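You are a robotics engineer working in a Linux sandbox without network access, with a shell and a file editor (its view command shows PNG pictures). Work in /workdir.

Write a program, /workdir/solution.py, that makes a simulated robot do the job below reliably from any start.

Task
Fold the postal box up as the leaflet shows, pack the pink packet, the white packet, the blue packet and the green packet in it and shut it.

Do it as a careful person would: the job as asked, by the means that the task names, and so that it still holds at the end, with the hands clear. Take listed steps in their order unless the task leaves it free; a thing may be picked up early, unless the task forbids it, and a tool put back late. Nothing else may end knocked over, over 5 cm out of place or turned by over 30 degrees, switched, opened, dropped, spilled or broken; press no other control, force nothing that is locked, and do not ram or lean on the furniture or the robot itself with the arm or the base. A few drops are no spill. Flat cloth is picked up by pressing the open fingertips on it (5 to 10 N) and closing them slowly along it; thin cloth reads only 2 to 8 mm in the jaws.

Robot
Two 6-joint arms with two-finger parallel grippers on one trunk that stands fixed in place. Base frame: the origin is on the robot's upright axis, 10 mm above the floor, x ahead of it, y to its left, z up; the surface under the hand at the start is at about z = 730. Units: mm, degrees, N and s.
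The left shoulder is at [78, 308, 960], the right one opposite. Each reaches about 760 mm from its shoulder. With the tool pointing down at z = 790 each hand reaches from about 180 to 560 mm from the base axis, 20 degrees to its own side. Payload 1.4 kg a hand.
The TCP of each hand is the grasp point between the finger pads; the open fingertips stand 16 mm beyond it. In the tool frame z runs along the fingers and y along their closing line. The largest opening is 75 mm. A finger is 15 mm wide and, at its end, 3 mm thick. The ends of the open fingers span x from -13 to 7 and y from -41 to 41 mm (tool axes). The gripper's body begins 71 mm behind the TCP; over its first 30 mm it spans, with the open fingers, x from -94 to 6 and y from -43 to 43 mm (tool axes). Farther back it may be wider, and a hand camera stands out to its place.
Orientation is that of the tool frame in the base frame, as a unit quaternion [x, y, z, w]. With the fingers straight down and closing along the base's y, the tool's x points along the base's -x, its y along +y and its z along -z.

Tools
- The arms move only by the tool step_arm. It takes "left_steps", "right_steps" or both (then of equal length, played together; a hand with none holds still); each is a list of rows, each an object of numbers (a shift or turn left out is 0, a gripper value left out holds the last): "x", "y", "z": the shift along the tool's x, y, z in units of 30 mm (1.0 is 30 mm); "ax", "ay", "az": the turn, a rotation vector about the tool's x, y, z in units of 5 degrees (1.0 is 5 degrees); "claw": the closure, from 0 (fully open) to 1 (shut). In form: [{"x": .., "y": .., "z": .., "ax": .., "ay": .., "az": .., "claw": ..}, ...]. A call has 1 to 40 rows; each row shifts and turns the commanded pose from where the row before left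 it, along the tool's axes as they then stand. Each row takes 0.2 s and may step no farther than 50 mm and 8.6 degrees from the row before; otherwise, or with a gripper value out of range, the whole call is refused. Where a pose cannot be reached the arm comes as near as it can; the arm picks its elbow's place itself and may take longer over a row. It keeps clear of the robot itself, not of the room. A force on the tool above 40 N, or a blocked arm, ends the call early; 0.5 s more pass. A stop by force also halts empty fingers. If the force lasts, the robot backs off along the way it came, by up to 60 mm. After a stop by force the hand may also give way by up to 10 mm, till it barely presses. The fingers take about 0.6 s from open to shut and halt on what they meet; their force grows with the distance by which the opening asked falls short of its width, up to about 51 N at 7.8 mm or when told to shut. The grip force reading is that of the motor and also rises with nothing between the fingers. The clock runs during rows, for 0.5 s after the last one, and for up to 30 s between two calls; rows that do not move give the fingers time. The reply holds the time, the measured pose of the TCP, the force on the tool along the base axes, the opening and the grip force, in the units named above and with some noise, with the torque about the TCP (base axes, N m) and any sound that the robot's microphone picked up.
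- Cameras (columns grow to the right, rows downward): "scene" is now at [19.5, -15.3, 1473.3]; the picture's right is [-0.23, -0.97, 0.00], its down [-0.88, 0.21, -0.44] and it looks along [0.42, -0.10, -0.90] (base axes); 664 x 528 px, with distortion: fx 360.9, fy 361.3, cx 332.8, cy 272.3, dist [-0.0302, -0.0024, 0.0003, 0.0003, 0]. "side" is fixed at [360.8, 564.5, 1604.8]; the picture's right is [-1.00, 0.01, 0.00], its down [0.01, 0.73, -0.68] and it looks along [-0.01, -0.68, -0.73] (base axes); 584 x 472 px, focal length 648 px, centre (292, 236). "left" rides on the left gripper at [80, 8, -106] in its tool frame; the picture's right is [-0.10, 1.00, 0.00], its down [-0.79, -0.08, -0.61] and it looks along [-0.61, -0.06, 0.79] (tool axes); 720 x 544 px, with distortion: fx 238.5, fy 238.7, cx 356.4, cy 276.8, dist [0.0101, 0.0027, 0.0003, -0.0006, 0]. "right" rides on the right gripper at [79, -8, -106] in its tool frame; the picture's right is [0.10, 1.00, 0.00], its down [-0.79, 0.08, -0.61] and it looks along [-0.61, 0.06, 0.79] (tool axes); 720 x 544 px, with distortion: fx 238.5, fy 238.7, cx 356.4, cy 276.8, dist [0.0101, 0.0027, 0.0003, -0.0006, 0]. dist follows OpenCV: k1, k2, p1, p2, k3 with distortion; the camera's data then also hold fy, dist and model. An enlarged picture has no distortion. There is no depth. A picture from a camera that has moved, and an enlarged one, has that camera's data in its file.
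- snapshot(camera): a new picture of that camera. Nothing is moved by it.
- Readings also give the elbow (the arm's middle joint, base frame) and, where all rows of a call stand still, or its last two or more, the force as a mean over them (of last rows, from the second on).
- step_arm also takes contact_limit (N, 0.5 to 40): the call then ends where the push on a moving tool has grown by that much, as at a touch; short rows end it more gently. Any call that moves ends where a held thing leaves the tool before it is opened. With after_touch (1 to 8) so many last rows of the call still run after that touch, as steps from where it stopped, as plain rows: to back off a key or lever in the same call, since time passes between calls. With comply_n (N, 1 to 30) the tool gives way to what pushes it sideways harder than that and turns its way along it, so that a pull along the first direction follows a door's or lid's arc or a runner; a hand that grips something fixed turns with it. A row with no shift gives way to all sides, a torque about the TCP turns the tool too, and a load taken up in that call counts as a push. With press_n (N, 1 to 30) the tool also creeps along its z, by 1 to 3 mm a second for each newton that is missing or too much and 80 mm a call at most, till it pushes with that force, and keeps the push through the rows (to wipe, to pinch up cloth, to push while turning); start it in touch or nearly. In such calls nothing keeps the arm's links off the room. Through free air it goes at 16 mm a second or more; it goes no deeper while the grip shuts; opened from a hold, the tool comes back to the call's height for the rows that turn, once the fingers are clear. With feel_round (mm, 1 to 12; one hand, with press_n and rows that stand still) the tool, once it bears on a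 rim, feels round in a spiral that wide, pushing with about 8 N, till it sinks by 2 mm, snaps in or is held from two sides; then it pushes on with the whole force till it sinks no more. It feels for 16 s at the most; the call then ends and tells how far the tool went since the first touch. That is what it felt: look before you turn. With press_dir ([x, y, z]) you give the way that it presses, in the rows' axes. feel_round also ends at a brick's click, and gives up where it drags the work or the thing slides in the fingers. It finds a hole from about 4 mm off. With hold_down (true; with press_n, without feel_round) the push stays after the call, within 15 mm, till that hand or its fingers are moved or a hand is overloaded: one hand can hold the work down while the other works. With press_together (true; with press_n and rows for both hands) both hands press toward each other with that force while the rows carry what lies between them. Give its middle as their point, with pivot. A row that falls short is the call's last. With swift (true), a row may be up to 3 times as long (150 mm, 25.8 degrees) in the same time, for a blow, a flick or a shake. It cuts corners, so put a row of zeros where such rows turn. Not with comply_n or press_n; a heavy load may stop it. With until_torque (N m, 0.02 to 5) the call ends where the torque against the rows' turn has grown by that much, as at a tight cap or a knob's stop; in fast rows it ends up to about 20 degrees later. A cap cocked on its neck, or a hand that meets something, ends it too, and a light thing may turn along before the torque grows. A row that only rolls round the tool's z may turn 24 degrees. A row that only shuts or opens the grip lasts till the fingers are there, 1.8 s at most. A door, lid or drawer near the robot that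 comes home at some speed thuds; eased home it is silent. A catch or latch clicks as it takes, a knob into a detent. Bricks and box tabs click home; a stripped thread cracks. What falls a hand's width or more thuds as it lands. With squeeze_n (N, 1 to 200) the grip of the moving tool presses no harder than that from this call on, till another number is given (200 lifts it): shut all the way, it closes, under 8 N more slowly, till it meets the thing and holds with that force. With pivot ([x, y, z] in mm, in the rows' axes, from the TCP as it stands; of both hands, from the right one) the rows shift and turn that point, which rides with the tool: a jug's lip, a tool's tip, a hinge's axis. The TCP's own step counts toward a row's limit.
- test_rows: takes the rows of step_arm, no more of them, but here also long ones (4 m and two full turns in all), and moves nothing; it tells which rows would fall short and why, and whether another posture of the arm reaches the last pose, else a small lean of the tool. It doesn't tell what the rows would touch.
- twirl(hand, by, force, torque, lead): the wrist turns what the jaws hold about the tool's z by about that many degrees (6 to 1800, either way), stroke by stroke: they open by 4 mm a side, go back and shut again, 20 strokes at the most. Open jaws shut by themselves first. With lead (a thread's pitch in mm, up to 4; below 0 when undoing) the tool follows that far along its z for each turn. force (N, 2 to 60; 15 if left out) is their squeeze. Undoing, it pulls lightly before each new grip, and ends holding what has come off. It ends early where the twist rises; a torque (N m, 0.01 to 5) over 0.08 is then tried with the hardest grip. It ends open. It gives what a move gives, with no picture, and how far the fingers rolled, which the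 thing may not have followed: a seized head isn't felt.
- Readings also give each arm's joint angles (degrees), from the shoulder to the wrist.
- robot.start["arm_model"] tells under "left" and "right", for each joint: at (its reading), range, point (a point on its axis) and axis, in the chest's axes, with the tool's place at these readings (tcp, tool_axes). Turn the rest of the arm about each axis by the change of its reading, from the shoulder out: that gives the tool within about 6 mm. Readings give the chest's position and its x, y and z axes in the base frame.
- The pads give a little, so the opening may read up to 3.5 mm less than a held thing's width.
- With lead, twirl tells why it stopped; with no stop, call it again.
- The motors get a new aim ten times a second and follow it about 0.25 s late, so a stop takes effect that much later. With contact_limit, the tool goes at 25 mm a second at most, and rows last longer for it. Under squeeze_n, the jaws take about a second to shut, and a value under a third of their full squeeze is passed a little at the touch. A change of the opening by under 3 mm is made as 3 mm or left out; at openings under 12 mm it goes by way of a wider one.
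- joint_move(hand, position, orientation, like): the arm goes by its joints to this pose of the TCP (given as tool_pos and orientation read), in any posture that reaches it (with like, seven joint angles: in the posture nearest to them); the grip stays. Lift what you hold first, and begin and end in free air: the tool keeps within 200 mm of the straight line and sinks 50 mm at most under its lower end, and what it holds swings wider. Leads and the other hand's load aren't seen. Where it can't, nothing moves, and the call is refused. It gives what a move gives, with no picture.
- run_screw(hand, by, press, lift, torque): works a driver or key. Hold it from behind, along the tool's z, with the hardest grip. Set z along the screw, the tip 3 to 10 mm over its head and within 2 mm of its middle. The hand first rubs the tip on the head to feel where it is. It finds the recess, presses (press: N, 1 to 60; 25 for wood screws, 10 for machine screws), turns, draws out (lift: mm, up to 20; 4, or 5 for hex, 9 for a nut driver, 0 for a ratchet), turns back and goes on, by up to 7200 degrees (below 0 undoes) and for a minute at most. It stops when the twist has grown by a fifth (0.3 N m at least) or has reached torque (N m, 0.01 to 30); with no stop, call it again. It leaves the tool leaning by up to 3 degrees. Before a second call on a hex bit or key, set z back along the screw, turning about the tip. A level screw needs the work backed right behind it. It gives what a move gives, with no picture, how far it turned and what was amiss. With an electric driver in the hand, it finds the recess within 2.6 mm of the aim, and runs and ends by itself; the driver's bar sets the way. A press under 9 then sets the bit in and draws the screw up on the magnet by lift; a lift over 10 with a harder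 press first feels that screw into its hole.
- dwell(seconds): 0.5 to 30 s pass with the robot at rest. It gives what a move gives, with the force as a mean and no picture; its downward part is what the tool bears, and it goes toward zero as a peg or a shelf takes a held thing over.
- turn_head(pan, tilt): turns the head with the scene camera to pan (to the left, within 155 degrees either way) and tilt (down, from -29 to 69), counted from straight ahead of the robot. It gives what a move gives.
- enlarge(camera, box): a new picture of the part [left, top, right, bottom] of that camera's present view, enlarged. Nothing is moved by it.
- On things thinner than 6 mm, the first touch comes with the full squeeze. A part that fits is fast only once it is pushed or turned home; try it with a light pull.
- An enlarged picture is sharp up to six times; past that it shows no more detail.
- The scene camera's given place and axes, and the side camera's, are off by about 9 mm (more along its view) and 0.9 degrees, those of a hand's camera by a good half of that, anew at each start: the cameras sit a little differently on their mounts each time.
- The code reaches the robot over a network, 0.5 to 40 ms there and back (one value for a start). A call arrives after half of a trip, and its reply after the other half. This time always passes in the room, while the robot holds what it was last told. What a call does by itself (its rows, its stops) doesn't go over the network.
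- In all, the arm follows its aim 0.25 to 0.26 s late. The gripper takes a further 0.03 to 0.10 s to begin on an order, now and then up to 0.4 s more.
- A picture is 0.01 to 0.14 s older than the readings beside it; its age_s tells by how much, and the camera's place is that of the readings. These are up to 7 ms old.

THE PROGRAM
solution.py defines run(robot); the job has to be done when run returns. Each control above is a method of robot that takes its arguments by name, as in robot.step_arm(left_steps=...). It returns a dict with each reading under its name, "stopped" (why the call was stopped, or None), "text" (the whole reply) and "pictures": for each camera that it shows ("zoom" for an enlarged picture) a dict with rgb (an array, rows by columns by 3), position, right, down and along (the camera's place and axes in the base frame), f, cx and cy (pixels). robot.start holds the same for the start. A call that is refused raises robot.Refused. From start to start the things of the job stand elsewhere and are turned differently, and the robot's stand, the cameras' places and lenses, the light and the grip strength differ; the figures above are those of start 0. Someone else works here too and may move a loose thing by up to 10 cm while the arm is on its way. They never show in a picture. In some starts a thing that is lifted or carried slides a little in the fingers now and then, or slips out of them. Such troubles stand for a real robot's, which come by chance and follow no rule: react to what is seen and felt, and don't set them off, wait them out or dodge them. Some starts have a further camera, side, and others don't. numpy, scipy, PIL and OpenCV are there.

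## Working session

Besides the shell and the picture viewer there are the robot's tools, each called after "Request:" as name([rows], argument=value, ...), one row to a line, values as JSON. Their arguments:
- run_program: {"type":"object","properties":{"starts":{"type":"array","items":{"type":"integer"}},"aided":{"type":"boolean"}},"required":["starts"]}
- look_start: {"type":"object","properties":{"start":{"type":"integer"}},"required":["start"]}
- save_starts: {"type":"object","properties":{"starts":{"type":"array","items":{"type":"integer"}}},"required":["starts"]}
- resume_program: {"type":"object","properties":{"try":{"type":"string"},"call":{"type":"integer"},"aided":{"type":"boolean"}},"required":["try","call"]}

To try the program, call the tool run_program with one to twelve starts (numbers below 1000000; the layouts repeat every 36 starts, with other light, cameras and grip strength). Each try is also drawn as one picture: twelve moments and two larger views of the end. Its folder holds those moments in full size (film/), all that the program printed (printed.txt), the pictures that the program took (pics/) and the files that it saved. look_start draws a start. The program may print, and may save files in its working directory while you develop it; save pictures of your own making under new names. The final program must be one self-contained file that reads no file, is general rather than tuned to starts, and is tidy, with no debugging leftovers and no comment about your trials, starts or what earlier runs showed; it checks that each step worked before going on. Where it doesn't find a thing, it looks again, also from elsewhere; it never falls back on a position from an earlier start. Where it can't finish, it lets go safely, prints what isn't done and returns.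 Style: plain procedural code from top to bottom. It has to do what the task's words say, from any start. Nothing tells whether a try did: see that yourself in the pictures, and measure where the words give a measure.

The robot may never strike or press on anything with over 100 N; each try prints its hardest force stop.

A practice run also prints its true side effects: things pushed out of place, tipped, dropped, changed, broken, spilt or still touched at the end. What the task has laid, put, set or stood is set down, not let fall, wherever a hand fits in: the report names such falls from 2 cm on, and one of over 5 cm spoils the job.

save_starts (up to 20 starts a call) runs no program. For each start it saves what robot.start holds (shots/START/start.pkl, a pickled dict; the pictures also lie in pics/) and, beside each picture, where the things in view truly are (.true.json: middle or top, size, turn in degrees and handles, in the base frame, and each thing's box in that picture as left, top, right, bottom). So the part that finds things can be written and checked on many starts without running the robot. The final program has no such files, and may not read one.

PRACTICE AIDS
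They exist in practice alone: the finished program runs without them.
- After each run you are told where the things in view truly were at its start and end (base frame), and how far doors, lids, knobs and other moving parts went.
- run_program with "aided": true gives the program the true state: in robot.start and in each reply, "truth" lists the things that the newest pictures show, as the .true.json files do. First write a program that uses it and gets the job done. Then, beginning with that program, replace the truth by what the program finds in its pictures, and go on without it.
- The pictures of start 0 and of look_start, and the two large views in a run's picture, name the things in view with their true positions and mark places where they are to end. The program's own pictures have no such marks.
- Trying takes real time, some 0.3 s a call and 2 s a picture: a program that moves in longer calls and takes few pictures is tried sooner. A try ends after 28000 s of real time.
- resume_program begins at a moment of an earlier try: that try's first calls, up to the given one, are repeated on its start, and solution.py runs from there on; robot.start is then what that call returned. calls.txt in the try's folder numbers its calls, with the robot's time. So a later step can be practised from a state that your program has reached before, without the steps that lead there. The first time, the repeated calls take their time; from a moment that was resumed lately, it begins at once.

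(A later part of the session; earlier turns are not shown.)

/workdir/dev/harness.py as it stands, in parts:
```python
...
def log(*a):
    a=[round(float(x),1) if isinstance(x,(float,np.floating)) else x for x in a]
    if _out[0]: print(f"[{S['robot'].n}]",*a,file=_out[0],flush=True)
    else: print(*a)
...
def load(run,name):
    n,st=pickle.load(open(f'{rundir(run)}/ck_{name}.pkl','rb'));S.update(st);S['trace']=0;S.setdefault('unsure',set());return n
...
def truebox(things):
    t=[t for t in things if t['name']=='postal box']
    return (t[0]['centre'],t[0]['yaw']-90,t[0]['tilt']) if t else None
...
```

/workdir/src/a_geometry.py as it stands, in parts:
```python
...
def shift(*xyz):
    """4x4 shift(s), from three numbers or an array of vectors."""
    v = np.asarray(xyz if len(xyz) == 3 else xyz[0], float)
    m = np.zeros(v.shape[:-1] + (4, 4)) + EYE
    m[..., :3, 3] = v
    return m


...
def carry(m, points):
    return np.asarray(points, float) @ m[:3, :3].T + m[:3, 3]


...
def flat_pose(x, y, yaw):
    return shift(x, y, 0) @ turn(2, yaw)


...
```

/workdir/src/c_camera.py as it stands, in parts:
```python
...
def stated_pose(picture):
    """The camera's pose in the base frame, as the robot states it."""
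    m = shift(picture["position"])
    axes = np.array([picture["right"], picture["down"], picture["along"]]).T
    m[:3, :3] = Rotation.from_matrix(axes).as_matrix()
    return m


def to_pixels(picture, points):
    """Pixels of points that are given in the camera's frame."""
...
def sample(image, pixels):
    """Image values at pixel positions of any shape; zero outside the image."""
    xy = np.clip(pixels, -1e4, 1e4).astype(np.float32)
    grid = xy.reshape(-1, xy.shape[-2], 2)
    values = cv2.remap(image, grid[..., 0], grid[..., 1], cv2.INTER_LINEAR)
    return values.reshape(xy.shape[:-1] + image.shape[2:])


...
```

View /workdir/dev/m0.png

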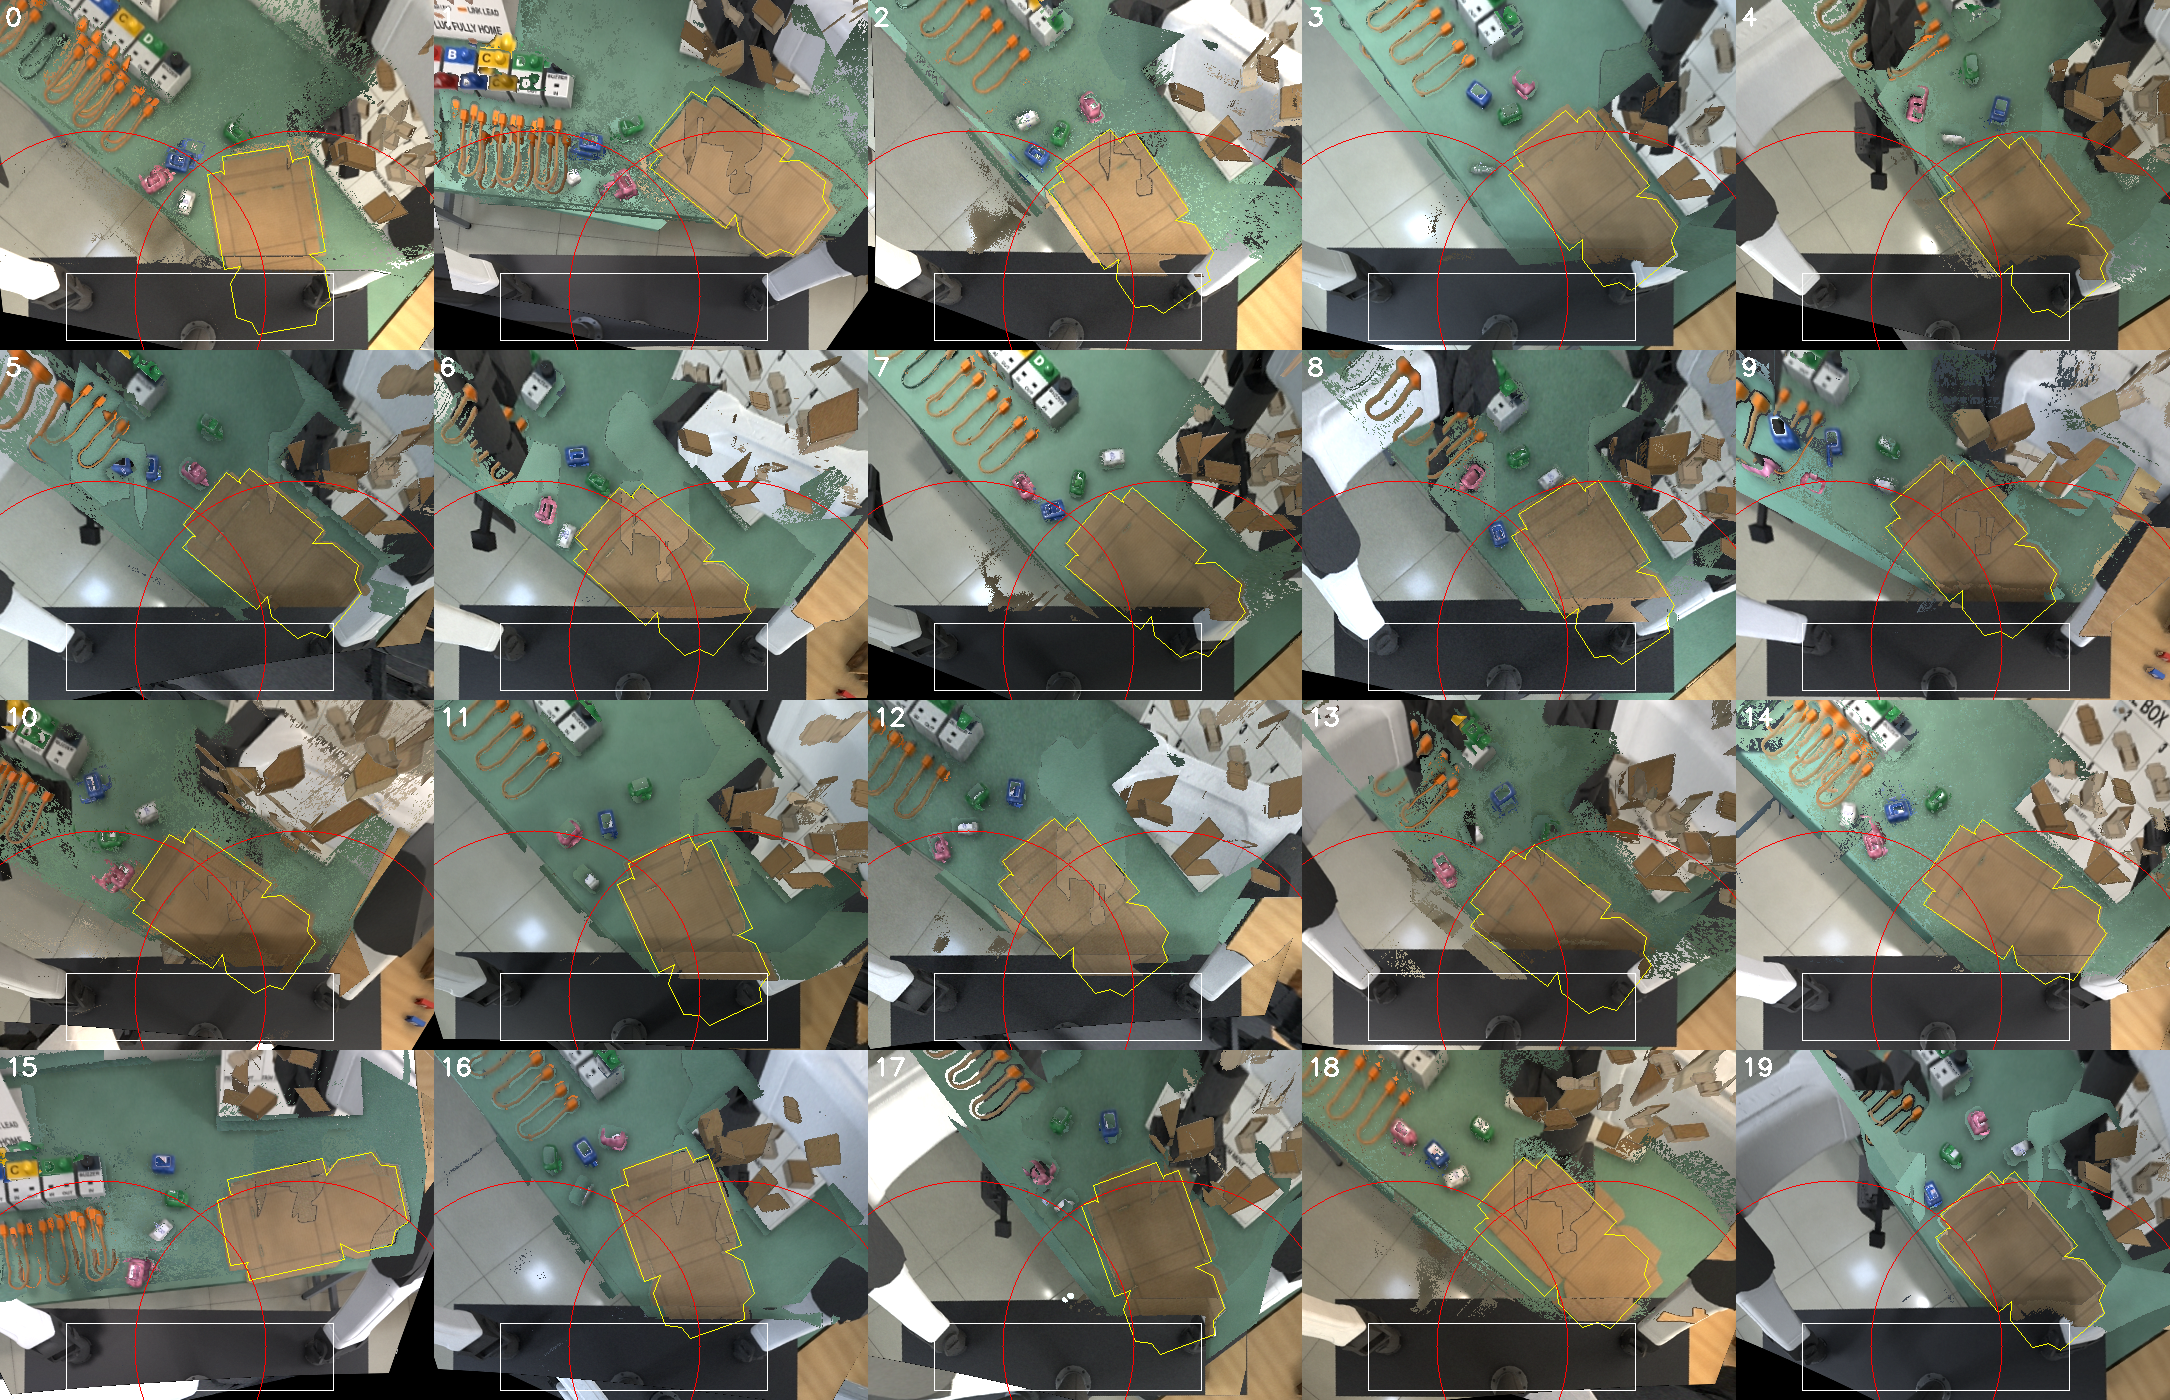

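View /workdir/dev/m1.png

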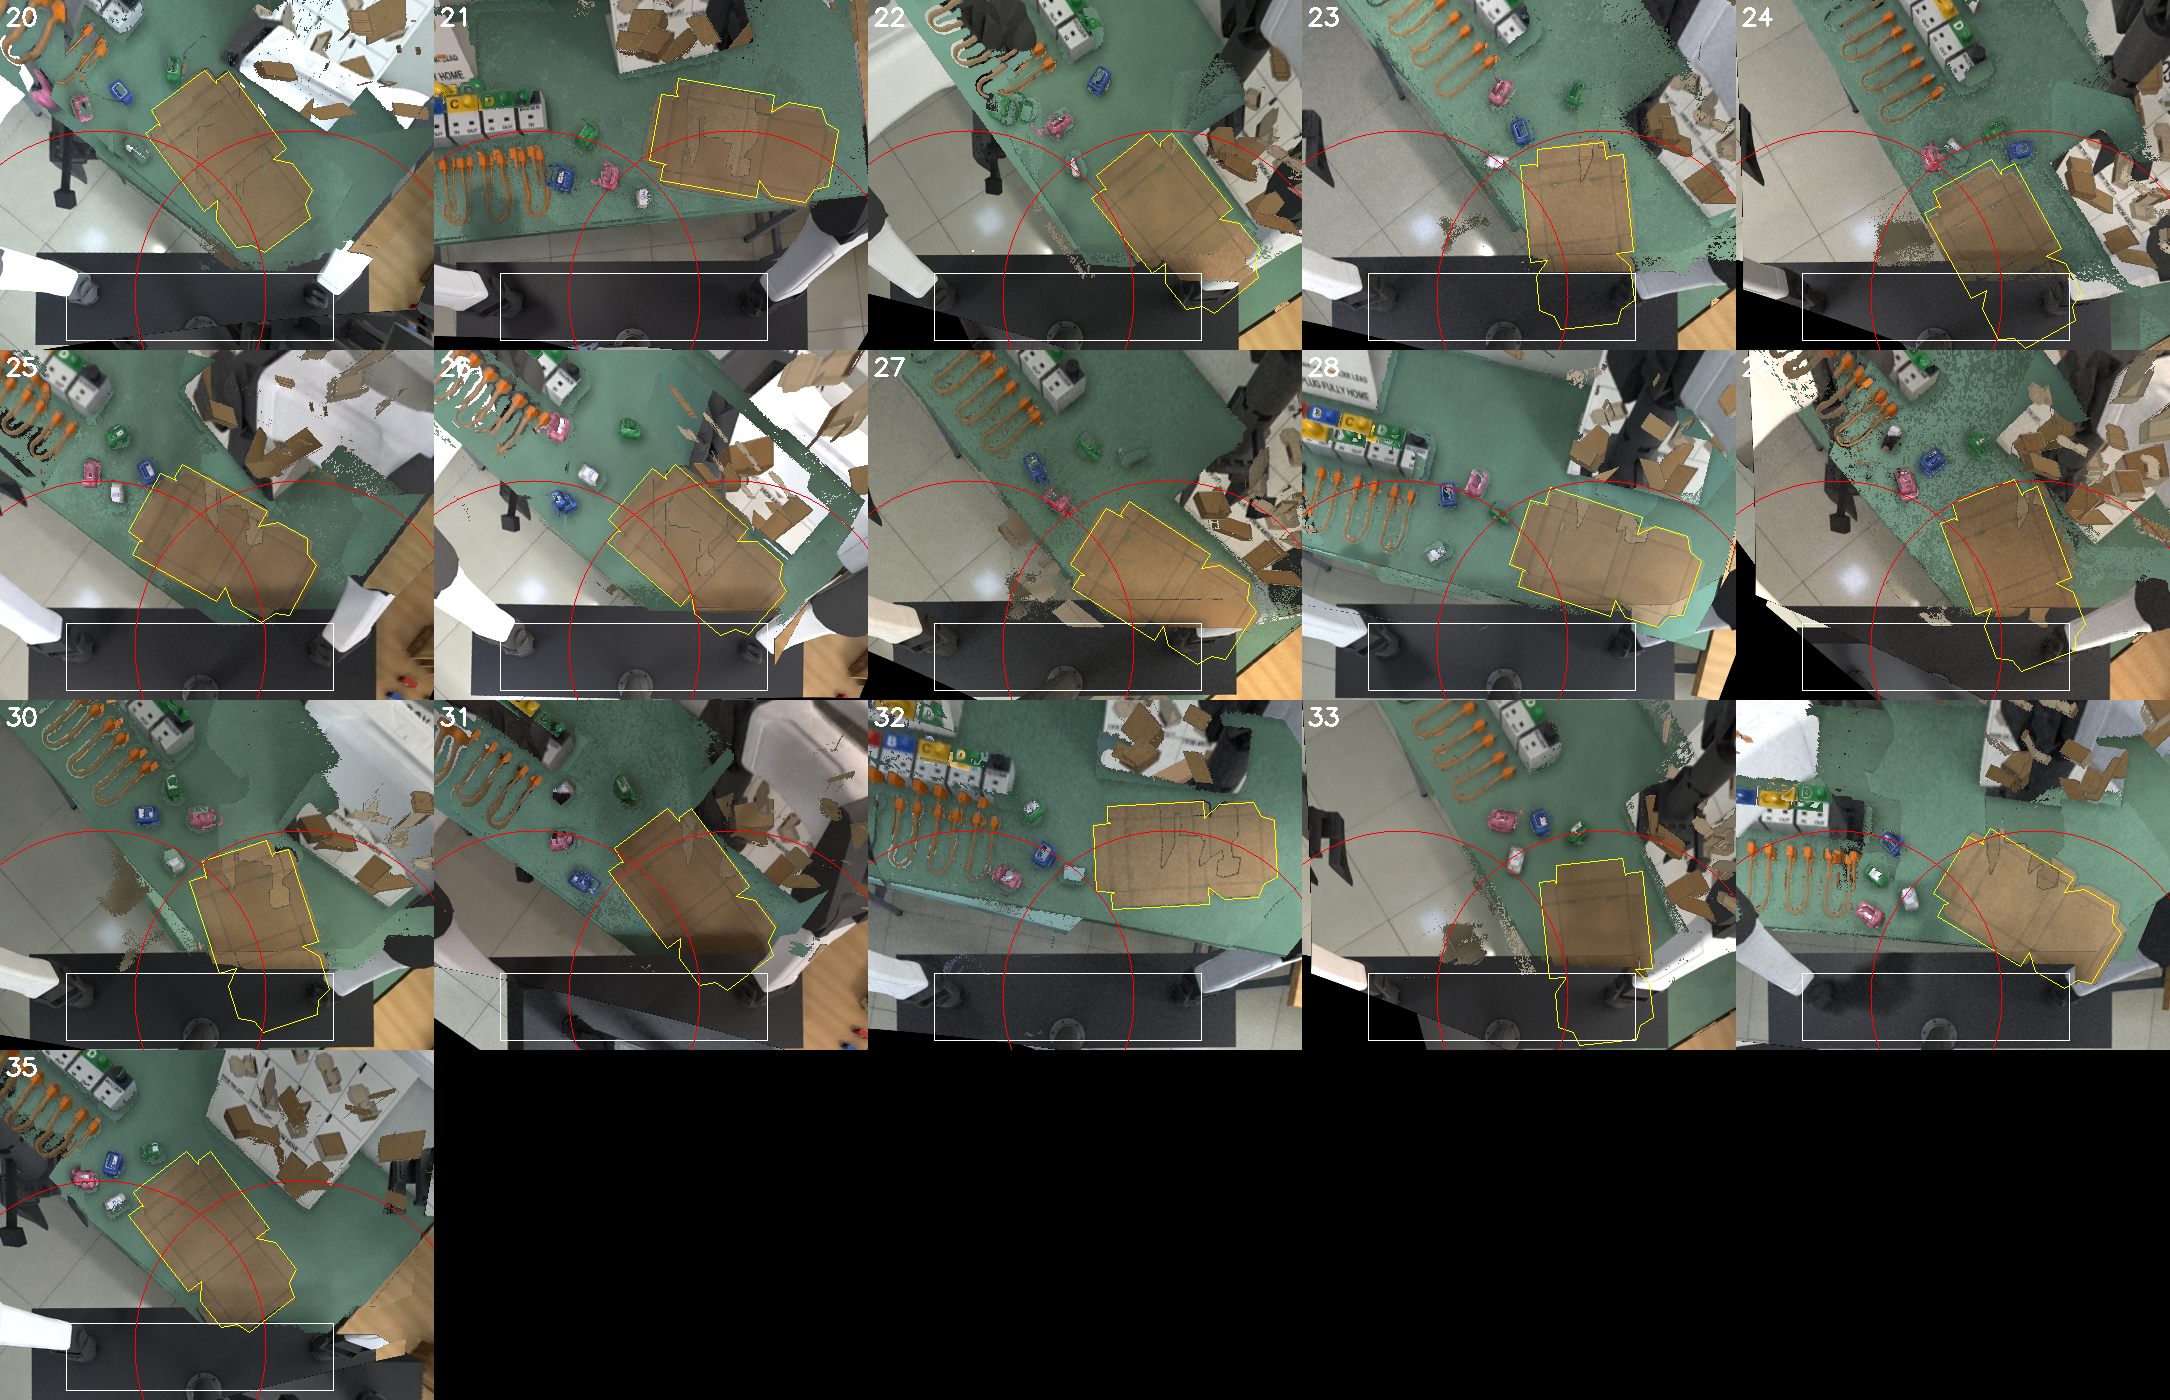

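```bash
cd /workdir && cat dev/ortho.py; ls shots/3 shots/3/pics; python3 - <<'E'
import json
for t in json.load(open('/workdir/shots/3/pics/000_scene.true.json'))['things']: print({k:v for k,v in t.items() if k!='box'})
E
```

```text
import json,cv2,numpy as np,pickle,glob
def proj(c,P):
    d=P-np.array(c['position']);z=d@np.array(c['along'])
    z=np.where(z>1,z,1e-3)
    x=(d@np.array(c['right']))/z;y=(d@np.array(c['down']))/z
    if 'dist' in c:
        k1,k2,p1,p2,k3=c['dist'];r=np.minimum(x*x+y*y,4);g=1+k1*r+k2*r*r
        x,y=x*g,y*g
    return c['cx']+c['f']*x,c['cy']+c.get('fy',c['f'])*y
half=[(192,100),(140,104),(148,110),(148,155),(-143,155),(-143,104),(-188,143),(-290,143),(-312,100),(-352,86)]
out=np.array(half+[(a,-b) for a,b in half[::-1]])
ims=[]
S=3.
Y,X=np.meshgrid(np.arange(600,-700,-S),np.arange(950,-100,-S))
px=lambda p:np.stack([(600-p[...,1])/S,(950-p[...,0])/S],-1).astype('i4')
for s in range(36):
    st=pickle.load(open(f'shots/{s}/start.pkl','rb'))
    th=json.load(open(f'shots/{s}/pics/000_side.true.json'))['things']
    b=[t for t in th if t['name']=='postal box'][0]
    P=np.stack([X,Y,X*0+b['foot_top_z'][0]],-1)
    best=np.zeros(X.shape+(3,),'u1');sc=np.zeros(X.shape)-9
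    for n in ('left','right','side','scene'):
        c=st['pictures'][n];x,y=proj(c,P)
        o=cv2.remap(c['rgb'][...,::-1].copy(),x.astype('f4'),y.astype('f4'),cv2.INTER_LINEAR)
        f=o.astype('f4')+1
        sat=(f.max(-1)-f.min(-1))/f.max(-1)
        q=np.where(o.sum(-1)==0,-10,((sat>.2)&(f.max(-1)>50))*1.)
        m=q>=sc;best[m]=o[m];sc[m]=q[m]
    best=np.clip(best*1.5,0,255).astype('u1')
    a=np.radians(b['yaw']-90);R=np.array([[np.cos(a),np.sin(a)],[-np.sin(a),np.cos(a)]])
    cv2.polylines(best,[px(out@R+b['centre'][:2])],True,(0,255,255),1)
    cv2.rectangle(best,tuple(px(np.array([130,400]))),tuple(px(np.array([-70,-400]))),(255,255,255))
    for sy in(300,-300): cv2.circle(best,tuple(px(np.array([60,sy]))),int(500/S),(0,0,255))
    cv2.putText(best,str(s),(5,25),0,.8,(255,255,255),2)
    ims.append(best)
ims+= [ims[0]*0]*4
for k in range(2):
    cv2.imwrite(f'dev/m{k}.png',np.vstack([np.hstack(ims[k*20+i*5:k*20+i*5+5]) for i in range(4)]))
shots/3:
pics
start.pkl

shots/3/pics:
000_left.json
000_left.png
000_left.true.json
000_right.json
000_right.png
000_right.true.json
000_scene.json
000_scene.png
000_scene.true.json
000_side.json
000_side.png
000_side.true.json
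{'name': 'postal box', 'centre': [407.0, -233.0, 750.0], 'size': [213.0, 183.0, 3.0], 'yaw': 129.0, 'tilt': 0, 'foot_top_z': [749.0, 752.0]}
{'name': 'packet', 'centre': [664.0, -62.0, 762.0], 'size': [70.0, 44.0, 26.0], 'yaw': 45.0, 'tilt': 0, 'foot_top_z': [749.0, 775.0]}
{'name': 'postal box inside', 'top': [406.0, -235.0, 752.0], 'size': [186.0, 146.0], 'yaw': 129.0}
{'name': 'packet', 'centre': [428.0, 60.0, 758.0], 'size': [72.0, 42.0, 19.0], 'yaw': -97.0, 'tilt': 0, 'foot_top_z': [749.0, 768.0]}
{'name': 'packet', 'centre': [631.0, 66.0, 759.0], 'size': [66.0, 46.0, 21.0], 'yaw': 52.0, 'tilt': 0, 'foot_top_z': [749.0, 770.0]}
{'name': 'packet', 'centre': [574.0, -23.0, 763.0], 'size': [68.0, 42.0, 28.0], 'yaw': -71.0, 'tilt': 0, 'foot_top_z': [749.0, 777.0]}
{'name': 'postal box back wall', 'centre': [316.0, -306.0, 750.0], 'moves': 'turns', 'axis': [-0.62, 0.78, 0.0], 'pivot': [335.0, -291.0, 750.0], 'now': -0.0, 'shut_open': [90.0, 0.0]}
{'name': 'postal box right back ear', 'centre': [235.0, -203.0, 750.0], 'handles': [[222.0, -219.0, 750.0]], 'moves': 'turns', 'axis': [-0.62, 0.78, 0.0], 'pivot': [256.0, -186.0, 750.0], 'now': 0.0, 'shut_open': [90.0, 0.0]}
{'name': 'postal box right side', 'centre': [325.0, -131.0, 750.0], 'moves': 'turns', 'axis': [0.78, 0.62, 0.0], 'pivot': [341.0, -150.0, 750.0], 'now': 0.0, 'shut_open': [90.0, 0.0]}
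{'name': 'postal box lid', 'centre': [230.0, -374.0, 750.0], 'moves': 'turns', 'axis': [-0.62, 0.78, 0.0], 'pivot': [298.0, -320.0, 750.0], 'now': 0.0, 'shut_open': [90.0, 0.0]}
{'name': 'postal box right lid wing', 'centre': [152.0, -282.0, 750.0], 'handles': [[135.0, -278.0, 750.0]], 'moves': 'turns', 'axis': [0.78, 0.62, 0.0], 'pivot': [166.0, -295.0, 750.0], 'now': 0.0, 'shut_open': [90.0, 0.0]}
{'name': 'postal box front wall', 'centre': [497.0, -161.0, 750.0], 'moves': 'turns', 'axis': [0.62, -0.78, 0.0], 'pivot': [479.0, -176.0, 750.0], 'now': -0.0, 'shut_open': [90.0, 0.0]}
{'name': 'postal box right front ear', 'centre': [417.0, -58.0, 750.0], 'handles': [[438.0, -47.0, 750.0]], 'moves': 'turns', 'axis': [0.62, -0.78, 0.0], 'pivot': [394.0, -76.0, 750.0], 'now': -0.0, 'shut_open': [90.0, 0.0]}
{'name': 'postal box left back ear', 'centre': [398.0, -407.0, 750.0], 'handles': [[376.0, -412.0, 750.0]], 'moves': 'turns', 'axis': [-0.62, 0.78, 0.0], 'pivot': [420.0, -391.0, 750.0], 'now': 0.0, 'shut_open': [90.0, 0.0]}
{'name': 'postal box left side', 'centre': [488.0, -336.0, 750.0], 'moves': 'turns', 'axis': [-0.78, -0.62, 0.0], 'pivot': [473.0, -317.0, 750.0], 'now': 0.0, 'shut_open': [90.0, 0.0]}
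{'name': 'postal box wall top', 'centre': [519.0, -144.0, 750.0], 'moves': 'turns', 'axis': [0.62, -0.78, 0.0], 'pivot': [516.0, -147.0, 750.0], 'now': -0.0, 'shut_open': [90.0, 0.0]}
```

```bash
cd /workdir && cat > dev/t.py <<'E'
exec(open('/workdir/dev/harness.py').read())
import json
np.set_printoptions(precision=2)
R={}
for s in range(36):
    st=pickle.load(open(f'shots/{s}/start.pkl','rb'))
    th=json.load(open(f'shots/{s}/pics/000_side.true.json'))['things']
    c,yaw,_=truebox(th);B=shift(0,0,c[2]-1.5)@flat_pose(c[0],c[1],yaw)
    for n in ('scene','left','right'):
        p=st['pictures'][n];rgb=cv2.GaussianBlur(p['rgb'].astype('f4'),(0,0),.8)+2
        L=np.log(np.dstack([rgb[...,0]/rgb[...,1],rgb[...,1]/rgb[...,2],rgb[...,1]]))
        g=(L[...,1]-L[...,0]>.25)&(L[...,0]<-.1)&(L[...,2]>3)
        t=np.median(L[g],0);V=inv(stated_pose(p))
        R.setdefault(n+' table',[]).append(t);R.setdefault(n+' tspread',[]).append(np.percentile(L[g],95,0)-np.percentile(L[g],5,0))
        P=np.array([(u,v,3) for u in range(-140,180,10) for v in range(-100,100,10)])
        v=sample(L,to_pixels(p,carry(V@B,P)));v=v[(v[:,0]>t[0]+.42)&(v[:,1]>t[1]+.08)]
        if len(v)>30: R.setdefault(n+' card',[]).append(np.median(v,0)-t)
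        if n=='scene':
            for x in th:
                if x['name']=='packet':
                    k=min(PACKETS,key=lambda n:norm(np.sort(PACKETS[n])-np.sort(x['size'])));F=shift(0,0,x['foot_top_z'][1]-4)@flat_pose(*x['centre'][:2],x['yaw'])
                    if s in (0,1,2,3,4,5,6,7):
                        a,b=to_pixels(p,carry(V@F,[0,0,0])).astype(int);R.setdefault('im'+k,[]).append(cv2.resize(p['rgb'][b-30:b+30,a-30:a+30,::-1],(150,150)))
for k,v in R.items():
    if k[:2]!='im': print(k,len(v),np.min(v,0),np.median(v,0),np.max(v,0))
cv2.imwrite('dev/a.png',np.vstack([np.hstack(v) for k,v in R.items() if k[:2]=='im']))
E
python3 dev/t.py
```

```text
scene table 36 [-0.3   0.08  4.01] [-0.25  0.14  4.37] [-0.17  0.25  4.63]
scene tspread 36 [0.07 0.03 0.35] [0.1  0.06 0.55] [0.13 0.09 0.78]
scene card 31 [ 0.42  0.13 -0.18] [ 0.43  0.15 -0.04] [0.46 0.18 0.16]
left table 36 [-0.32 -0.    4.2 ] [-0.25  0.14  4.41] [-0.18  0.21  4.79]
left tspread 36 [0.05 0.03 0.35] [0.1  0.06 0.57] [0.15 0.08 1.08]
left card 29 [ 0.42  0.13 -0.16] [ 0.43  0.15 -0.04] [0.44 0.17 0.12]
right table 36 [-0.34  0.07  4.1 ] [-0.24  0.14  4.4 ] [-0.18  0.21  4.96]
right tspread 36 [0.06 0.03 0.35] [0.08 0.06 0.51] [0.14 0.09 1.02]
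right card 30 [ 0.42  0.13 -0.2 ] [ 0.43  0.15 -0.07] [0.45 0.18 0.07]
```

View /workdir/dev/a.png

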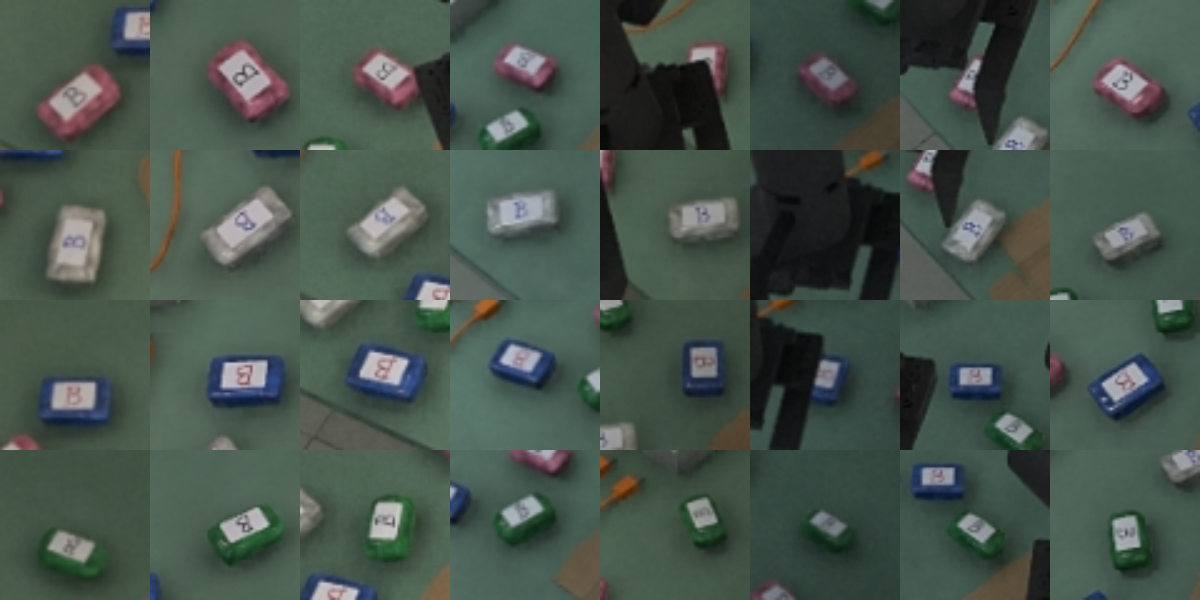

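```bash
cd /workdir && cat > dev/t.py <<'E'
exec(open('/workdir/dev/harness.py').read())
import json
im=np.full((500,1000,3),255,'u1');col={'pink':(200,0,255),'white':(0,0,0),'blue':(255,0,0),'green':(0,160,0)}
for s in range(0,36):
    st=pickle.load(open(f'shots/{s}/start.pkl','rb'))
    th=json.load(open(f'shots/{s}/pics/000_side.true.json'))['things']
    p=st['pictures']['scene'];rgb=cv2.GaussianBlur(p['rgb'].astype('f4'),(0,0),.8)+2
    L=np.log(np.dstack([rgb[...,0]/rgb[...,1],rgb[...,1]/rgb[...,2],rgb[...,1]]))
    g=(L[...,1]-L[...,0]>.25)&(L[...,0]<-.1)&(L[...,2]>3)
    L-=np.median(L[g],0);V=inv(stated_pose(p))
    for x in th:
        if x['name']=='packet':
            k=min(PACKETS,key=lambda n:norm(np.sort(PACKETS[n])-np.sort(x['size'])))
            a,b=to_pixels(p,carry(V,x['centre'])).astype(int)
            for v in L[b-10:b+10:2,a-10:a+10:2].reshape(-1,3):
                cv2.circle(im,(int(250+v[0]*200),int(250-v[1]*200)),0,col[k]);cv2.circle(im,(int(750+v[0]*200),int(250-v[2]*200)),0,col[k])
    if s<3: print([t for t in th if 'leaf' in t['name']])
for i in range(50,1000,100): im[::4,i]=128
for i in range(50,500,100): im[i,::4]=128
cv2.imwrite('dev/a.png',im)
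E
python3 dev/t.py; ls runs/012_start25/pics | head -8; grep -l leaflet shots/*/pics/*.true.json | cut -d/ -f2 | sort -u | wc -l
```

```text
[]
[]
[]
000_left.json
000_left.png
000_right.json
000_right.png
000_scene.json
000_scene.png
000_side.json
000_side.png
4
```

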